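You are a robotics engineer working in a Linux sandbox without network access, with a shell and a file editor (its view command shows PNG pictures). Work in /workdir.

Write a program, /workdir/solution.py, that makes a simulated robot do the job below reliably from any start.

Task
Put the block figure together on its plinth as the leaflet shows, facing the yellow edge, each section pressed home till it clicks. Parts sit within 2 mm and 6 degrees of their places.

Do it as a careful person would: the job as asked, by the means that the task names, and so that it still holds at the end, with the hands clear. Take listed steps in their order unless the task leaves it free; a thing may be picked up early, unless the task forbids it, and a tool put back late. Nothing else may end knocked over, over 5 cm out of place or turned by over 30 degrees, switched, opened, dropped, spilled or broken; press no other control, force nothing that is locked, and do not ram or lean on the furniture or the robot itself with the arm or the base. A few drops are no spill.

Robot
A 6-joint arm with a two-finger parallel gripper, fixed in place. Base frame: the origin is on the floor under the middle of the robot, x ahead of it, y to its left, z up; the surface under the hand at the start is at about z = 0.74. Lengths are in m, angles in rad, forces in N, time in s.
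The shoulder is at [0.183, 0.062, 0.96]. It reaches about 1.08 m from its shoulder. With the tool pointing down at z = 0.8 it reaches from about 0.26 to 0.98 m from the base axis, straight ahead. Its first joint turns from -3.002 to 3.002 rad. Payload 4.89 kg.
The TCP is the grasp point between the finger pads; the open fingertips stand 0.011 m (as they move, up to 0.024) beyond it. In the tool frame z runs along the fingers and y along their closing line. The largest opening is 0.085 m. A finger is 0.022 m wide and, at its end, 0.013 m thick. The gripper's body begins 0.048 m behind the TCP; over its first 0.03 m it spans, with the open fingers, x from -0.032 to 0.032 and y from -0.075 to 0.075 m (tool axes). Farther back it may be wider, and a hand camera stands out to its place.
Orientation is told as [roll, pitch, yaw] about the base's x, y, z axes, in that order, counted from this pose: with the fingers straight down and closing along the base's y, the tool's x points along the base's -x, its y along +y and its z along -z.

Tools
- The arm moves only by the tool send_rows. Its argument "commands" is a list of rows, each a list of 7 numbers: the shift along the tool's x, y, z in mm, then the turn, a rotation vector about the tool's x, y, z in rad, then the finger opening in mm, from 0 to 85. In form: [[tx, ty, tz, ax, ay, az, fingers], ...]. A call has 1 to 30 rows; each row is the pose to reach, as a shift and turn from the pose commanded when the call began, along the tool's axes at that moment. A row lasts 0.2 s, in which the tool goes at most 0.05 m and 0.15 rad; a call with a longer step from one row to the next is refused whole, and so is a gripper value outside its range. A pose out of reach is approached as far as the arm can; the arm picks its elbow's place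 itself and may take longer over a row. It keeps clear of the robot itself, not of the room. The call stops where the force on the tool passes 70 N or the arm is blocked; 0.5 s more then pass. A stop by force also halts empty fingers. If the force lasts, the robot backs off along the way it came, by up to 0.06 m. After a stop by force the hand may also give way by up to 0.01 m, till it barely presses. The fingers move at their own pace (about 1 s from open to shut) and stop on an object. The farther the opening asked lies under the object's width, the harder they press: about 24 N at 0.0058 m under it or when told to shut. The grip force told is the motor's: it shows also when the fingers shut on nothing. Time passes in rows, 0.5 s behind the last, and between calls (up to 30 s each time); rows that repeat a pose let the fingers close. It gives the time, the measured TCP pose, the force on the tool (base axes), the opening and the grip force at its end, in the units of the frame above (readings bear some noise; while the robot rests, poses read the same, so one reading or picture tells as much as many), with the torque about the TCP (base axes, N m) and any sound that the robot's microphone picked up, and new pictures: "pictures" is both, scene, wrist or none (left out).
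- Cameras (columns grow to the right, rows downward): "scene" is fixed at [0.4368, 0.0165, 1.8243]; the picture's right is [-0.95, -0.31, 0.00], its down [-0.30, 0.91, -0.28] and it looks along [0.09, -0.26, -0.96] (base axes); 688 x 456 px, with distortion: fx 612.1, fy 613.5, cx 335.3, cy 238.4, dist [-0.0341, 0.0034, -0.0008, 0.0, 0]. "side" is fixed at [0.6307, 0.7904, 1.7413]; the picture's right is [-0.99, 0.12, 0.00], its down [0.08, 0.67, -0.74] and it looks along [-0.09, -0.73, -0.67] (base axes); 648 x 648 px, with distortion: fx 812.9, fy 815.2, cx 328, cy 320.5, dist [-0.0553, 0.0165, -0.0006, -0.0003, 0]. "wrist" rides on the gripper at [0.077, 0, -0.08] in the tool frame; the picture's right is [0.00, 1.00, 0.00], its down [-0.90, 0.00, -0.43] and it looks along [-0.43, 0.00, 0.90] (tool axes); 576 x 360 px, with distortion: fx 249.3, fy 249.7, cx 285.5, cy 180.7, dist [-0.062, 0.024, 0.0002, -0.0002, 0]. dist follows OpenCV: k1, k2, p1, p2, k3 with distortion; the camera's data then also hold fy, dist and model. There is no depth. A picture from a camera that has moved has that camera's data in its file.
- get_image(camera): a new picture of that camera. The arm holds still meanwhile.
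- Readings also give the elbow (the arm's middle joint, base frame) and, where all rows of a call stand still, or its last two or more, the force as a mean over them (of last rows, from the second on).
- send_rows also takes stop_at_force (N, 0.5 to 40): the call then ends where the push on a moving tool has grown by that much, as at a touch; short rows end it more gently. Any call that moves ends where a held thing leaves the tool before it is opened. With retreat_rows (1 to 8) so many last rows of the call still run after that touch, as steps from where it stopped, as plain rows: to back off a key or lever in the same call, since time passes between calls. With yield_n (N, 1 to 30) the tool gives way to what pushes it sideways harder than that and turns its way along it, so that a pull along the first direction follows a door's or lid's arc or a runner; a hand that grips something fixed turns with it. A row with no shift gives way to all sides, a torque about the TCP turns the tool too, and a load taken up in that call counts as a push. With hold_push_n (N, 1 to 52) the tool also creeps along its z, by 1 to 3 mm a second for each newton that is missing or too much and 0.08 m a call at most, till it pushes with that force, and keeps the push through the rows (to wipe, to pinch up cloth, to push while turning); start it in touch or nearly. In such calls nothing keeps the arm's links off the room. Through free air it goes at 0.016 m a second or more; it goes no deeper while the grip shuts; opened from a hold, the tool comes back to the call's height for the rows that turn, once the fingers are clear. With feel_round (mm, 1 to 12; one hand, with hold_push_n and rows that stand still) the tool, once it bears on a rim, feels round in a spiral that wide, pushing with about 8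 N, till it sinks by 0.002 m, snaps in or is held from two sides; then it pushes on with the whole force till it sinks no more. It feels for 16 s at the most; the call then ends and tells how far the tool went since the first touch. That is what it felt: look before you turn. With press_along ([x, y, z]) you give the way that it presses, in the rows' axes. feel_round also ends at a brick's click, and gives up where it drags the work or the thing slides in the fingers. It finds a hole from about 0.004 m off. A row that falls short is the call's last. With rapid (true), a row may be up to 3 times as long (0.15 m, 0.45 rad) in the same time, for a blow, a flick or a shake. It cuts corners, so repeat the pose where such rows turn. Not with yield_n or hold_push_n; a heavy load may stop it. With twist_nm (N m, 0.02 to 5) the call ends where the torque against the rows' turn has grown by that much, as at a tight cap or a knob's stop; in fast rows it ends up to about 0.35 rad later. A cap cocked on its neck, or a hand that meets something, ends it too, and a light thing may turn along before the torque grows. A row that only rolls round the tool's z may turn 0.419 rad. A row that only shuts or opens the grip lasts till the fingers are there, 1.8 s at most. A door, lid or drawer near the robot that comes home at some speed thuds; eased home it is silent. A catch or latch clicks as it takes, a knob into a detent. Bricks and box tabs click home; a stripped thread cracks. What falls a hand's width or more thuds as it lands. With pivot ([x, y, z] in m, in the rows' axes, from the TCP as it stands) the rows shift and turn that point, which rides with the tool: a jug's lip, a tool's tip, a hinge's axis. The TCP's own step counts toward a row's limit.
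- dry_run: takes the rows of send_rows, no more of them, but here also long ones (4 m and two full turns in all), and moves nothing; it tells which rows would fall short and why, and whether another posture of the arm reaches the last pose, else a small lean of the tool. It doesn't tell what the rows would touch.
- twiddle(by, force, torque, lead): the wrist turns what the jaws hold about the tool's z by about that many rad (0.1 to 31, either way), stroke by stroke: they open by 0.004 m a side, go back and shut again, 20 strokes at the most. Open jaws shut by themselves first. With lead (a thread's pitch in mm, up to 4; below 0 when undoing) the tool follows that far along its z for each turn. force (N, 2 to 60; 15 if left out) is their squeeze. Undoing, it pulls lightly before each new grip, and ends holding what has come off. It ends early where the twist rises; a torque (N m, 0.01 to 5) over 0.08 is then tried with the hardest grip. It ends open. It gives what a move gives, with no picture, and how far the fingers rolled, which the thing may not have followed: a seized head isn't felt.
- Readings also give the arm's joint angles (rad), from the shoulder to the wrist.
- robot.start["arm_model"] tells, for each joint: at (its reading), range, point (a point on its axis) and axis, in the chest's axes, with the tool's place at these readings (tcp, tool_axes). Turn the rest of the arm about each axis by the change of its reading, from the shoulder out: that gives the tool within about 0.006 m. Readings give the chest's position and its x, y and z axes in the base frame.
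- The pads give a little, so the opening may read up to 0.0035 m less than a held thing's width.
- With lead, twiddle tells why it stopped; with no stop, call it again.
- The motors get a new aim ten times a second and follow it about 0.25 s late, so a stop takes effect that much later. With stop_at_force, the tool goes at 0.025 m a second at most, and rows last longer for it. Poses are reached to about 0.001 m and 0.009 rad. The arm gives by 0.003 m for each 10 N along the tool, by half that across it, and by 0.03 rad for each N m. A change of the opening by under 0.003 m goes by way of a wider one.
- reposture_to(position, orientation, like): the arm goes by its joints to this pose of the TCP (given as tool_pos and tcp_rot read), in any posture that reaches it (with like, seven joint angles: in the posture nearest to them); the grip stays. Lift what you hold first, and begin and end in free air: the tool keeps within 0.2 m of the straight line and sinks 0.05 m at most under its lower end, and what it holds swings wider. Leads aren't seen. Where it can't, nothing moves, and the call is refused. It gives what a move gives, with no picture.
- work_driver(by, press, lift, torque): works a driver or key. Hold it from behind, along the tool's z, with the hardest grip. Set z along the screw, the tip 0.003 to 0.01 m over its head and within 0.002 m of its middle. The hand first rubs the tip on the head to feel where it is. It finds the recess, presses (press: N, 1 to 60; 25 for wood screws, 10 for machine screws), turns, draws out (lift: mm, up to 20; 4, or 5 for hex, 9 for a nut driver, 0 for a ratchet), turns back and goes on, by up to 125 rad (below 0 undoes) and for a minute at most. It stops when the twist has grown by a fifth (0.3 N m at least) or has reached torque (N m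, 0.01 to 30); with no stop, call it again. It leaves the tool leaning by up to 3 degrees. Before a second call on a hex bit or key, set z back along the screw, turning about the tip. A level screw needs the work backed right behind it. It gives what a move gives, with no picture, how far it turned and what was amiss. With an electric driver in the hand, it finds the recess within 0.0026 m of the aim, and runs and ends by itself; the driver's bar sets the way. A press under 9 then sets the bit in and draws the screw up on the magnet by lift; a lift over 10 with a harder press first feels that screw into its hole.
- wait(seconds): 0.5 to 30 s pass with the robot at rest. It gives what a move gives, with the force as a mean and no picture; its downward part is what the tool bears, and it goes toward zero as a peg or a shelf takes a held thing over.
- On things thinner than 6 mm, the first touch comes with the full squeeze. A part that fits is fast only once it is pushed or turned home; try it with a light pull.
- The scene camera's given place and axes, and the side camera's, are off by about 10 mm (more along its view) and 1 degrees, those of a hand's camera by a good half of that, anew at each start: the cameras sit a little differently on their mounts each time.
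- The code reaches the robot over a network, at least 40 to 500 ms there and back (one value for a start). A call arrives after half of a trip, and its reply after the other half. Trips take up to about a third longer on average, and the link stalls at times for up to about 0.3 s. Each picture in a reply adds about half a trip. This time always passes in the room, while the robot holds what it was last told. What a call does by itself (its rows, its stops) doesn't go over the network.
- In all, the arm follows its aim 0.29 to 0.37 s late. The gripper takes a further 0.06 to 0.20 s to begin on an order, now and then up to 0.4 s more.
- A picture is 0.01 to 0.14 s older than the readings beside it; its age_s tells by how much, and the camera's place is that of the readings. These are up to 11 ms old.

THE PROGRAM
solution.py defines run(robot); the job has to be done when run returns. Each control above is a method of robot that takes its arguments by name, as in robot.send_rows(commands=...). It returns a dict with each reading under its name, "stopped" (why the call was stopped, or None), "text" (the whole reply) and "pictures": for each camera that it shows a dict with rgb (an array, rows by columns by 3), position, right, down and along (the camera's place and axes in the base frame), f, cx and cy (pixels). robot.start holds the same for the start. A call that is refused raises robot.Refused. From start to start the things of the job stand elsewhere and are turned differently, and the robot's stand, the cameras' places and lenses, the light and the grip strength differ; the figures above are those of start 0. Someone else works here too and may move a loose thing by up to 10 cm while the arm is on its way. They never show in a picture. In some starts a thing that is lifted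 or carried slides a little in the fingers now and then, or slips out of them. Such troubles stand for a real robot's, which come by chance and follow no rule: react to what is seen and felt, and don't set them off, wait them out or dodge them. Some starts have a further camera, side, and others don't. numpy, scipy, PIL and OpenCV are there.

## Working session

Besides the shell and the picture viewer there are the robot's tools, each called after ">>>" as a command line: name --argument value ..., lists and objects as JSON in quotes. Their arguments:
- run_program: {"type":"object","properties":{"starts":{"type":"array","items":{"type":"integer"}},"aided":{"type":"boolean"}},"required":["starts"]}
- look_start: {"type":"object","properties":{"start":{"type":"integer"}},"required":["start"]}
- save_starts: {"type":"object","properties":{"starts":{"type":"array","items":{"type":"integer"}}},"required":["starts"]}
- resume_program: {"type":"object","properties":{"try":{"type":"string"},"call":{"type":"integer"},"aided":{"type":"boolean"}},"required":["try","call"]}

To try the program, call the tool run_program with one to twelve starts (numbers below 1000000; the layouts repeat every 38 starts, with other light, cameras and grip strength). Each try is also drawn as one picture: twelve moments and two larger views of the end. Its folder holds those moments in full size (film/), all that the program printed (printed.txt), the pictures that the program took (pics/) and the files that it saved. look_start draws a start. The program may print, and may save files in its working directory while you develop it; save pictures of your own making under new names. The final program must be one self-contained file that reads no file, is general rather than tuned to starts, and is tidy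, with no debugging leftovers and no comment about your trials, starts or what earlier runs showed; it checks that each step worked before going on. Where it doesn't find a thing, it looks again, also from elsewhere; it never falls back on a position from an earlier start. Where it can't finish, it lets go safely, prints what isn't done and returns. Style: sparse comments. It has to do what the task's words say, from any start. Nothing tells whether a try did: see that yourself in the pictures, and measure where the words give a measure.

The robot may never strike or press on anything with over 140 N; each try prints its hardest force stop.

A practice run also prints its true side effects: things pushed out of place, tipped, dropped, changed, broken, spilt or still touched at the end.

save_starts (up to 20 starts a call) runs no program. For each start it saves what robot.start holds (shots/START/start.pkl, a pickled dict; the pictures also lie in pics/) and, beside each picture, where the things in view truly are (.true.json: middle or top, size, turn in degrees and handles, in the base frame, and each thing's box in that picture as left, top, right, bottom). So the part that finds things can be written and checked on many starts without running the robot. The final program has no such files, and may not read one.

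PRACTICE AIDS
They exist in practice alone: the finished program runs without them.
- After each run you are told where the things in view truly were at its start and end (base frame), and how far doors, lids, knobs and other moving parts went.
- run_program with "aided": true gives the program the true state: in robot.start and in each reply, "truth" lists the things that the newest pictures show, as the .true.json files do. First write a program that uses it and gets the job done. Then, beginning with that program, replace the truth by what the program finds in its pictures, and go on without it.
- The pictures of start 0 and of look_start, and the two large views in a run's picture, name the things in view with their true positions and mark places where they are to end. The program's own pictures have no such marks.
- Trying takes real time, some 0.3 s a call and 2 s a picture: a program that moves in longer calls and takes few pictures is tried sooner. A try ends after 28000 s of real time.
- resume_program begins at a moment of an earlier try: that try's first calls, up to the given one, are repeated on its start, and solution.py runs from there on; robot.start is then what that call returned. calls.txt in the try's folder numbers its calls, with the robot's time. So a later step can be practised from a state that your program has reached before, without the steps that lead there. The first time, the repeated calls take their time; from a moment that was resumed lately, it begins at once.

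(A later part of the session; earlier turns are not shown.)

>>> run_program --starts '[209,210,211,212,213,214,215,216,217]'

```text
start 209: the program ran to its end; ended at 805 s after 393 calls; force stops 0; side effects: none; picture: runs/037_start209/film.png
truly, at the start (base frame, m): figure plinth middle [0.581, -0.218, 0.765], turned -44.0 degrees; white-booted leg middle [0.827, -0.052, 0.771], turned -106.0 degrees; red-booted leg middle [0.404, -0.28, 0.767], turned -44.0 degrees; hip section middle [0.489, -0.456, 0.762], turned -45.0 degrees; belly section middle [0.957, -0.075, 0.759], turned -100.0 degrees; chest section middle [0.762, -0.204, 0.765], turned -135.0 degrees; neck section middle [0.547, -0.328, 0.762], turned 82.0 degrees; snout section middle [0.564, -0.529, 0.762], turned -9.0 degrees; brow section middle [0.9, 0.029, 0.757], turned -67.0 degrees; little crown middle [0.849, -0.234, 0.76], turned 4.0 degrees; figure ear middle [0.659, -0.296, 0.76], turned 88.0 degrees; figure ear middle [0.413, -0.358, 0.76], turned -179.0 degrees; white-sleeved arm middle [0.68, -0.459, 0.774], turned 156.0 degrees; red-sleeved arm middle [1.017, -0.168, 0.766], turned 56.0 degrees; white figure hand middle [0.579, -0.383, 0.763], turned 8.0 degrees; red figure hand middle [0.457, -0.238, 0.76], turned -54.0 degrees
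truly, at the end (base frame, m): figure plinth middle [0.581, -0.218, 0.765], turned -44.0 degrees; white-booted leg middle [0.558, -0.207, 0.795], turned -44.0 degrees; red-booted leg middle [0.593, -0.24, 0.795], turned -44.0 degrees; hip section middle [0.581, -0.218, 0.822], turned -44.0 degrees; belly section middle [0.581, -0.218, 0.84], turned -43.0 degrees; chest section middle [0.581, -0.218, 0.861], turned -44.0 degrees; neck section middle [0.581, -0.218, 0.882], turned -44.0 degrees; snout section middle [0.578, -0.22, 0.9], turned -45.0 degrees; brow section middle [0.581, -0.218, 0.921], turned -44.0 degrees; little crown middle [0.581, -0.218, 0.941], turned -44.0 degrees; figure ear middle [0.555, -0.192, 0.941], turned -134.0 degrees; figure ear middle [0.607, -0.243, 0.941], turned 136.0 degrees; white-sleeved arm middle [0.532, -0.17, 0.894], turned -44.0 degrees; red-sleeved arm middle [0.63, -0.265, 0.894], turned -44.0 degrees; white figure hand middle [0.529, -0.168, 0.926], turned -44.0 degrees; red figure hand middle [0.633, -0.268, 0.925], turned -44.0 degrees
The figure is complete.

start 210: the program ran to its end; ended at 723 s after 367 calls; force stops 0; side effects: none; picture: runs/037_start210/film.png
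truly, at the start (base frame, m): figure plinth middle [0.593, -0.153, 0.765], turned 33.0 degrees; white-booted leg middle [0.721, -0.093, 0.771], turned 99.0 degrees; red-booted leg middle [0.392, -0.334, 0.771], turned -2.0 degrees; hip section middle [0.497, -0.364, 0.762], turned -103.0 degrees; belly section middle [0.771, 0.048, 0.762], turned -91.0 degrees; chest section middle [0.696, -0.306, 0.765], turned 122.0 degrees; neck section middle [0.545, -0.446, 0.762], turned 28.0 degrees; snout section middle [0.656, -0.432, 0.762], turned -138.0 degrees; brow section middle [0.818, -0.163, 0.765], turned 75.0 degrees; little crown middle [0.759, -0.264, 0.76], turned 43.0 degrees; figure ear middle [0.858, -0.313, 0.756], turned -165.0 degrees; figure ear middle [0.512, -0.262, 0.76], turned 108.0 degrees; white-sleeved arm middle [0.583, -0.33, 0.774], turned -139.0 degrees; red-sleeved arm middle [0.653, -0.03, 0.77], turned 80.0 degrees; white figure hand middle [0.617, -0.375, 0.763], turned -131.0 degrees; red figure hand middle [0.593, -0.522, 0.763], turned 143.0 degrees
truly, at the end (base frame, m): figure plinth middle [0.593, -0.153, 0.765], turned 33.0 degrees; white-booted leg middle [0.577, -0.173, 0.795], turned 32.0 degrees; red-booted leg middle [0.617, -0.147, 0.795], turned 33.0 degrees; hip section middle [0.593, -0.153, 0.822], turned 33.0 degrees; belly section middle [0.593, -0.153, 0.84], turned 34.0 degrees; chest section middle [0.593, -0.153, 0.861], turned 33.0 degrees; neck section middle [0.593, -0.153, 0.882], turned 33.0 degrees; snout section middle [0.595, -0.157, 0.9], turned 33.0 degrees; brow section middle [0.593, -0.153, 0.921], turned 34.0 degrees; little crown middle [0.593, -0.153, 0.941], turned 33.0 degrees; figure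 ear middle [0.623, -0.133, 0.941], turned -57.0 degrees; figure ear middle [0.563, -0.173, 0.941], turned 33.0 degrees; white-sleeved arm middle [0.536, -0.19, 0.894], turned 33.0 degrees; red-sleeved arm middle [0.65, -0.116, 0.894], turned 33.0 degrees; white figure hand middle [0.533, -0.193, 0.926], turned 33.0 degrees; red figure hand middle [0.653, -0.114, 0.925], turned -147.0 degrees
The figure is complete.

start 211: the program ran to its end; ended at 1054 s after 430 calls; force stops 0; side effects: none; picture: runs/037_start211/film.png
truly, at the start (base frame, m): figure plinth middle [0.677, -0.287, 0.765], turned -135.0 degrees; white-booted leg middle [0.87, -0.176, 0.771], turned 147.0 degrees; red-booted leg middle [0.623, -0.656, 0.771], turned 90.0 degrees; hip section middle [0.539, -0.509, 0.762], turned -135.0 degrees; belly section middle [1.043, -0.081, 0.754], turned 105.0 degrees; chest section middle [0.807, -0.429, 0.765], turned -123.0 degrees; neck section middle [0.551, -0.628, 0.759], turned -33.0 degrees; snout section middle [0.64, -0.537, 0.762], turned 120.0 degrees; brow section middle [0.94, -0.305, 0.765], turned -138.0 degrees; little crown middle [0.649, -0.41, 0.76], turned -25.0 degrees; figure ear middle [0.565, -0.403, 0.76], turned 172.0 degrees; figure ear middle [0.42, -0.504, 0.752], turned -67.0 degrees; white-sleeved arm middle [0.809, -0.211, 0.774], turned 81.0 degrees; red-sleeved arm middle [0.766, -0.36, 0.774], turned -157.0 degrees; white figure hand middle [0.752, -0.541, 0.761], turned 122.0 degrees; red figure hand middle [0.487, -0.383, 0.763], turned -179.0 degrees
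truly, at the end (base frame, m): figure plinth middle [0.677, -0.287, 0.765], turned -135.0 degrees; white-booted leg middle [0.689, -0.264, 0.795], turned -136.0 degrees; red-booted leg middle [0.655, -0.298, 0.795], turned -135.0 degrees; hip section middle [0.677, -0.287, 0.822], turned -135.0 degrees; belly section middle [0.677, -0.287, 0.84], turned 45.0 degrees; chest section middle [0.677, -0.287, 0.861], turned -135.0 degrees; neck section middle [0.677, -0.287, 0.882], turned 45.0 degrees; snout section middle [0.674, -0.284, 0.9], turned -135.0 degrees; brow section middle [0.677, -0.287, 0.921], turned -135.0 degrees; little crown middle [0.677, -0.287, 0.941], turned -45.0 degrees; figure ear middle [0.703, -0.261, 0.941], turned 135.0 degrees; figure ear middle [0.652, -0.312, 0.941], turned -135.0 degrees; white-sleeved arm middle [0.726, -0.239, 0.894], turned -135.0 degrees; red-sleeved arm middle [0.629, -0.335, 0.894], turned -135.0 degrees; white figure hand middle [0.728, -0.236, 0.926], turned 45.0 degrees; red figure hand middle [0.626, -0.337, 0.925], turned 45.0 degrees
Trying again with the snout section: the snout section has moved.
The figure is complete.

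start 212: the program ran to its end; ended at 769 s after 378 calls; force stops 0; side effects: none; picture: runs/037_start212/film.png
truly, at the start (base frame, m): figure plinth middle [0.689, -0.296, 0.765], turned 119.0 degrees; white-booted leg middle [0.851, 0.021, 0.766], turned 88.0 degrees; red-booted leg middle [0.557, -0.411, 0.771], turned 131.0 degrees; hip section middle [0.472, -0.479, 0.762], turned 123.0 degrees; belly section middle [0.905, -0.148, 0.762], turned -138.0 degrees; chest section middle [0.803, -0.426, 0.765], turned -151.0 degrees; neck section middle [0.509, -0.318, 0.759], turned -118.0 degrees; snout section middle [0.555, -0.538, 0.762], turned 76.0 degrees; brow section middle [1.045, -0.285, 0.761], turned 145.0 degrees; little crown middle [0.71, -0.549, 0.76], turned -78.0 degrees; figure ear middle [0.973, -0.297, 0.76], turned -145.0 degrees; figure ear middle [0.598, -0.629, 0.76], turned -47.0 degrees; white-sleeved arm middle [0.64, -0.409, 0.774], turned -76.0 degrees; red-sleeved arm middle [0.905, -0.323, 0.774], turned -174.0 degrees; white figure hand middle [0.939, -0.015, 0.755], turned 142.0 degrees; red figure hand middle [0.783, -0.203, 0.763], turned 95.0 degrees
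truly, at the end (base frame, m): figure plinth middle [0.688, -0.295, 0.765], turned 119.0 degrees; white-booted leg middle [0.707, -0.312, 0.795], turned 119.0 degrees; red-booted leg middle [0.683, -0.27, 0.795], turned 119.0 degrees; hip section middle [0.688, -0.295, 0.822], turned 119.0 degrees; belly section middle [0.688, -0.295, 0.84], turned 119.0 degrees; chest section middle [0.688, -0.295, 0.861], turned 119.0 degrees; neck section middle [0.688, -0.295, 0.882], turned -61.0 degrees; snout section middle [0.692, -0.293, 0.9], turned 119.0 degrees; brow section middle [0.688, -0.295, 0.921], turned 118.0 degrees; little crown middle [0.688, -0.295, 0.941], turned -151.0 degrees; figure ear middle [0.705, -0.327, 0.941], turned -152.0 degrees; figure ear middle [0.671, -0.263, 0.941], turned 28.0 degrees; white-sleeved arm middle [0.72, -0.355, 0.894], turned 118.0 degrees; red-sleeved arm middle [0.656, -0.235, 0.894], turned 118.0 degrees; white figure hand middle [0.722, -0.358, 0.926], turned 118.0 degrees; red figure hand middle [0.654, -0.232, 0.925], turned 119.0 degrees
Trying again with the belly section: the belly section is not where it was.
The figure is complete.

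start 213: the program ran to its end; ended at 776 s after 383 calls; force stops 0; side effects: none; picture: runs/037_start213/film.png
truly, at the start (base frame, m): figure plinth middle [0.706, -0.282, 0.765], turned 138.0 degrees; white-booted leg middle [0.845, -0.114, 0.771], turned 177.0 degrees; red-booted leg middle [0.476, -0.436, 0.771], turned -105.0 degrees; hip section middle [0.631, -0.51, 0.762], turned 129.0 degrees; belly section middle [0.962, -0.152, 0.762], turned -139.0 degrees; chest section middle [0.858, -0.425, 0.765], turned -93.0 degrees; neck section middle [0.491, -0.557, 0.76], turned -137.0 degrees; snout section middle [0.685, -0.641, 0.762], turned 132.0 degrees; brow section middle [1.081, -0.238, 0.765], turned -158.0 degrees; little crown middle [1.016, -0.094, 0.752], turned -106.0 degrees; figure ear middle [0.815, -0.251, 0.76], turned 159.0 degrees; figure ear middle [0.664, -0.448, 0.76], turned 138.0 degrees; white-sleeved arm middle [0.584, -0.34, 0.774], turned 175.0 degrees; red-sleeved arm middle [0.88, -0.212, 0.774], turned 109.0 degrees; white figure hand middle [0.891, -0.293, 0.763], turned 82.0 degrees; red figure hand middle [0.52, -0.597, 0.76], turned -9.0 degrees
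truly, at the end (base frame, m): figure plinth middle [0.706, -0.282, 0.765], turned 138.0 degrees; white-booted leg middle [0.73, -0.292, 0.795], turned 138.0 degrees; red-booted leg middle [0.694, -0.26, 0.795], turned 139.0 degrees; hip section middle [0.706, -0.282, 0.822], turned 138.0 degrees; belly section middle [0.706, -0.282, 0.84], turned 138.0 degrees; chest section middle [0.706, -0.282, 0.861], turned 138.0 degrees; neck section middle [0.706, -0.282, 0.882], turned -42.0 degrees; snout section middle [0.709, -0.279, 0.9], turned 138.0 degrees; brow section middle [0.706, -0.282, 0.921], turned 138.0 degrees; little crown middle [0.706, -0.281, 0.941], turned -132.0 degrees; figure ear middle [0.733, -0.306, 0.941], turned -132.0 degrees; figure ear middle [0.68, -0.257, 0.941], turned 48.0 degrees; white-sleeved arm middle [0.757, -0.327, 0.894], turned 138.0 degrees; red-sleeved arm middle [0.656, -0.236, 0.894], turned 138.0 degrees; white figure hand middle [0.76, -0.33, 0.926], turned 138.0 degrees; red figure hand middle [0.653, -0.234, 0.925], turned -42.0 degrees
The figure is complete.

start 214: the program ran to its end; ended at 773 s after 391 calls; force stops 0; side effects: none; picture: runs/037_start214/film.png
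truly, at the start (base frame, m): figure plinth middle [0.544, -0.305, 0.765], turned -20.0 degrees; white-booted leg middle [0.906, -0.164, 0.767], turned -17.0 degrees; red-booted leg middle [0.471, -0.555, 0.771], turned -149.0 degrees; hip section middle [0.392, -0.576, 0.762], turned 142.0 degrees; belly section middle [0.929, -0.297, 0.76], turned -129.0 degrees; chest section middle [0.686, -0.431, 0.765], turned -141.0 degrees; neck section middle [0.511, -0.674, 0.762], turned 144.0 degrees; snout section middle [0.56, -0.578, 0.762], turned -52.0 degrees; brow section middle [0.748, -0.112, 0.765], turned 48.0 degrees; little crown middle [0.826, -0.178, 0.76], turned 29.0 degrees; figure ear middle [0.671, -0.081, 0.756], turned -166.0 degrees; figure ear middle [0.276, -0.503, 0.752], turned 155.0 degrees; white-sleeved arm middle [0.622, -0.547, 0.774], turned 141.0 degrees; red-sleeved arm middle [0.673, -0.189, 0.774], turned 25.0 degrees; white figure hand middle [0.853, -0.36, 0.763], turned -99.0 degrees; red figure hand middle [0.681, -0.345, 0.763], turned -63.0 degrees
truly, at the end (base frame, m): figure plinth middle [0.543, -0.305, 0.765], turned -20.0 degrees; white-booted leg middle [0.518, -0.304, 0.795], turned -20.0 degrees; red-booted leg middle [0.563, -0.32, 0.795], turned -20.0 degrees; hip section middle [0.543, -0.305, 0.822], turned -19.0 degrees; belly section middle [0.543, -0.305, 0.84], turned 161.0 degrees; chest section middle [0.543, -0.305, 0.861], turned -20.0 degrees; neck section middle [0.543, -0.305, 0.882], turned 160.0 degrees; snout section middle [0.542, -0.309, 0.9], turned -20.0 degrees; brow section middle [0.543, -0.305, 0.921], turned -20.0 degrees; little crown middle [0.543, -0.305, 0.941], turned -20.0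 degrees; figure ear middle [0.509, -0.293, 0.941], turned -110.0 degrees; figure ear middle [0.577, -0.317, 0.941], turned -110.0 degrees; white-sleeved arm middle [0.479, -0.282, 0.894], turned -20.0 degrees; red-sleeved arm middle [0.607, -0.328, 0.894], turned -20.0 degrees; white figure hand middle [0.475, -0.28, 0.926], turned -20.0 degrees; red figure hand middle [0.611, -0.329, 0.925], turned 161.0 degrees
The figure is complete.

start 215: the program ran to its end; ended at 833 s after 416 calls; force stops 0; side effects: none; picture: runs/037_start215/film.png
truly, at the start (base frame, m): figure plinth middle [0.616, -0.374, 0.765], turned -136.0 degrees; white-booted leg middle [0.953, -0.147, 0.763], turned 43.0 degrees; red-booted leg middle [0.374, -0.471, 0.768], turned -161.0 degrees; hip section middle [0.338, -0.542, 0.762], turned -43.0 degrees; belly section middle [0.742, -0.314, 0.762], turned 10.0 degrees; chest section middle [0.724, -0.485, 0.765], turned -142.0 degrees; neck section middle [0.622, -0.495, 0.762], turned -131.0 degrees; snout section middle [0.55, -0.691, 0.762], turned -51.0 degrees; brow section middle [0.919, -0.355, 0.765], turned -130.0 degrees; little crown middle [0.859, -0.413, 0.76], turned 56.0 degrees; figure ear middle [0.769, -0.171, 0.76], turned 148.0 degrees; figure ear middle [0.455, -0.5, 0.76], turned -135.0 degrees; white-sleeved arm middle [0.515, -0.298, 0.756], turned 30.0 degrees; red-sleeved arm middle [0.808, -0.225, 0.774], turned -74.0 degrees; white figure hand middle [0.901, -0.076, 0.755], turned 134.0 degrees; red figure hand middle [0.525, -0.528, 0.763], turned -102.0 degrees
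truly, at the end (base frame, m): figure plinth middle [0.617, -0.374, 0.765], turned -136.0 degrees; white-booted leg middle [0.628, -0.352, 0.795], turned -136.0 degrees; red-booted leg middle [0.594, -0.385, 0.795], turned -136.0 degrees; hip section middle [0.617, -0.374, 0.822], turned -136.0 degrees; belly section middle [0.617, -0.374, 0.84], turned -136.0 degrees; chest section middle [0.617, -0.374, 0.861], turned -136.0 degrees; neck section middle [0.617, -0.374, 0.882], turned 44.0 degrees; snout section middle [0.614, -0.371, 0.9], turned -136.0 degrees; brow section middle [0.617, -0.374, 0.921], turned -136.0 degrees; little crown middle [0.617, -0.374, 0.941], turned -136.0 degrees; figure ear middle [0.591, -0.399, 0.941], turned -46.0 degrees; figure ear middle [0.642, -0.349, 0.941], turned 45.0 degrees; white-sleeved arm middle [0.666, -0.327, 0.894], turned -136.0 degrees; red-sleeved arm middle [0.568, -0.421, 0.894], turned -136.0 degrees; white figure hand middle [0.668, -0.324, 0.926], turned -135.0 degrees; red figure hand middle [0.565, -0.424, 0.925], turned 44.0 degrees
Trying again with the little crown: the fingers did not get the little crown.
Trying again with the little crown: the little crown is not where it was.
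The figure is complete.

start 216: the program ran to its end; ended at 792 s after 415 calls; force stops 0; side effects: none; picture: runs/037_start216/film.png
truly, at the start (base frame, m): figure plinth middle [0.569, -0.149, 0.765], turned 141.0 degrees; white-booted leg middle [0.838, 0.137, 0.764], turned -38.0 degrees; red-booted leg middle [0.492, -0.22, 0.771], turned -159.0 degrees; hip section middle [0.643, -0.389, 0.762], turned 42.0 degrees; belly section middle [0.848, 0.018, 0.762], turned -50.0 degrees; chest section middle [0.672, -0.228, 0.765], turned 48.0 degrees; neck section middle [0.532, -0.312, 0.762], turned 159.0 degrees; snout section middle [0.587, -0.487, 0.762], turned 133.0 degrees; brow section middle [0.94, -0.071, 0.765], turned -55.0 degrees; little crown middle [0.993, 0.033, 0.752], turned -98.0 degrees; figure ear middle [0.871, -0.112, 0.76], turned 122.0 degrees; figure ear middle [0.344, -0.327, 0.76], turned 77.0 degrees; white-sleeved arm middle [0.609, -0.004, 0.771], turned 159.0 degrees; red-sleeved arm middle [0.91, 0.128, 0.766], turned 159.0 degrees; white figure hand middle [0.783, -0.119, 0.763], turned -33.0 degrees; red figure hand middle [0.409, -0.196, 0.755], turned 66.0 degrees
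truly, at the end (base frame, m): figure plinth middle [0.569, -0.148, 0.765], turned 141.0 degrees; white-booted leg middle [0.592, -0.157, 0.795], turned 141.0 degrees; red-booted leg middle [0.555, -0.127, 0.795], turned 142.0 degrees; hip section middle [0.569, -0.148, 0.822], turned 140.0 degrees; belly section middle [0.569, -0.148, 0.84], turned -39.0 degrees; chest section middle [0.569, -0.148, 0.861], turned 141.0 degrees; neck section middle [0.569, -0.148, 0.882], turned 141.0 degrees; snout section middle [0.571, -0.145, 0.9], turned 140.0 degrees; brow section middle [0.569, -0.148, 0.921], turned 140.0 degrees; little crown middle [0.569, -0.148, 0.941], turned -130.0 degrees; figure ear middle [0.541, -0.125, 0.941], turned 51.0 degrees; figure ear middle [0.596, -0.171, 0.941], turned 141.0 degrees; white-sleeved arm middle [0.621, -0.191, 0.894], turned 141.0 degrees; red-sleeved arm middle [0.516, -0.105, 0.894], turned 141.0 degrees; white figure hand middle [0.624, -0.194, 0.926], turned -39.0 degrees; red figure hand middle [0.513, -0.103, 0.926], turned -40.0 degrees
Trying again with the brow section: the brow section did not come up.
The figure is complete.

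start 217: the program ran to its end; ended at 924 s after 460 calls; force stops 0; side effects: none; picture: runs/037_start217/film.png
truly, at the start (base frame, m): figure plinth middle [0.701, -0.235, 0.765], turned 43.0 degrees; white-booted leg middle [0.906, -0.154, 0.771], turned 140.0 degrees; red-booted leg middle [0.453, -0.52, 0.77], turned 136.0 degrees; hip section middle [0.544, -0.487, 0.762], turned 139.0 degrees; belly section middle [0.986, -0.032, 0.754], turned -58.0 degrees; chest section middle [0.771, -0.359, 0.765], turned 65.0 degrees; neck section middle [0.596, -0.619, 0.762], turned -2.0 degrees; snout section middle [0.657, -0.527, 0.762], turned -48.0 degrees; brow section middle [1.025, -0.228, 0.765], turned -84.0 degrees; little crown middle [0.862, -0.417, 0.76], turned -56.0 degrees; figure ear middle [0.799, -0.517, 0.752], turned 32.0 degrees; figure ear middle [0.519, -0.295, 0.752], turned -72.0 degrees; white-sleeved arm middle [0.424, -0.446, 0.774], turned 97.0 degrees; red-sleeved arm middle [0.849, -0.261, 0.774], turned -69.0 degrees; white figure hand middle [0.545, -0.27, 0.755], turned 55.0 degrees; red figure hand middle [0.61, -0.312, 0.763], turned -134.0 degrees
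truly, at the end (base frame, m): figure plinth middle [0.701, -0.235, 0.765], turned 43.0 degrees; white-booted leg middle [0.689, -0.257, 0.795], turned 43.0 degrees; red-booted leg middle [0.724, -0.224, 0.795], turned 42.0 degrees; hip section middle [0.701, -0.235, 0.822], turned 43.0 degrees; belly section middle [0.701, -0.235, 0.84], turned 43.0 degrees; chest section middle [0.701, -0.235, 0.861], turned 43.0 degrees; neck section middle [0.701, -0.235, 0.882], turned 43.0 degrees; snout section middle [0.704, -0.238, 0.9], turned 43.0 degrees; brow section middle [0.701, -0.235, 0.921], turned 43.0 degrees; little crown middle [0.701, -0.235, 0.941], turned -46.0 degrees; figure ear middle [0.675, -0.259, 0.941], turned -137.0 degrees; figure ear middle [0.728, -0.21, 0.941], turned 133.0 degrees; white-sleeved arm middle [0.652, -0.281, 0.894], turned 43.0 degrees; red-sleeved arm middle [0.751, -0.188, 0.894], turned 43.0 degrees; white figure hand middle [0.649, -0.284, 0.926], turned 43.0 degrees; red figure hand middle [0.754, -0.186, 0.925], turned 43.0 degrees
The figure is complete.
```

```bash
cd /workdir && cmp solution.py good_034.py && cmp solution.py runs/037_start217/solution.py && echo "same file"; for k in "cut short" "did not get" "did not come up" "not where it was\|has moved" "Stopped\|Not fitted\|come off\|does not show" "figure is complete"; do echo "$k: events $(cat runs/03[4-7]_*/printed.txt | grep -c "$k") tries $(grep -l "$k" runs/03[4-7]_*/printed.txt | wc -l)"; done; head -21 solution.py; head -1680 solution.py | grep -n "open(\|pickle\|truth\|sleep\|imwrite"; tail -8 solution.py | cut -c1-140
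```

```text
same file
cut short: events 16 tries 10
did not get: events 2 tries 2
did not come up: events 1 tries 1
not where it was\|has moved: events 14 tries 13
Stopped\|Not fitted\|come off\|does not show: events 0 tries 0
figure is complete: events 38 tries 38
"""Builds the block figure on its plinth, section by section, guided by the wrist camera."""
import base64
import collections
import contextlib
import functools
import itertools
import zlib

import cv2
import numpy as np
from scipy import ndimage
from scipy.spatial import ConvexHull, cKDTree
from scipy.spatial.transform import Rotation

MM = 0.001
DEG = np.pi / 180
TABLE = 0.74
EX, EY, EZ = np.eye(3)
TOOL_DOWN = np.diag([-1.0, 1.0, -1.0])


    'ImAf+YrNl%ujhezxSv9crU;EV!K`M!H271b1_j6T&Q#zSpbClDhfauMOYgCZ^ys-FaQ0&`{KX&=U@LfU;piY{mXy(FaG=g>7V_lfA$yu)wjR?_S--I'
    '^FRCQ>#zUhPrv!qx8HvA&9DAK3Ni?hq5-tXpMUxDFTecxmp}da&wlas&%gZg=U;vK(_cJ3Jw09?9xe|Lmxs&w;ql?&@!{KF|LU7xfBVh1-+c4yZ-4d'
    'YfBwxk-~Q^G-~Il(?|%2&?|%Q??|%2&-+lMH-~R3&e*1^(>+|#Lr{~w_=j-$H>+|c&_4@Mo^mKW8x;#BTJUv}5m#4?4hfB`PmANWsuF5sip7(J(?)P'
    'Kf$8j8EjN`c0n9Efp*O-}Wt(9MX_0?BD``ORF{`wbRef8BZzW&9}e)08B?_(Te+{bZ0j^lc}-(Qb=KkcW}b~)|m^L9RM`@Z#lI-SmnfZ}vM@2As#+V'
    '%YM{ORS>r%xX~efs$6`QyvWr{_;kPfu?i9v<F2y*XblPfrgIPv^&NKW+PI-}i0b_Vf92Irl!Ux7!+XjycA0zh7@-jNkv^kH3HS<M%(j`~LU8`{N(~_'
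    '`|zD{P5$4ckh4v@ZraI?|=O8;r)jXAKtzH@ZtL(-@W_s$M^5vy?gh=_us$!!}mY@@WUAQW6t9~##s0Jm}4Bbhtv6CKR=w#kEhGy`Eq%DczF01|KxA}'
    '`mg`Vzxz-B=CA(4|KKnG_HX{?um1Vp{L}v*X?9d}'
)
```

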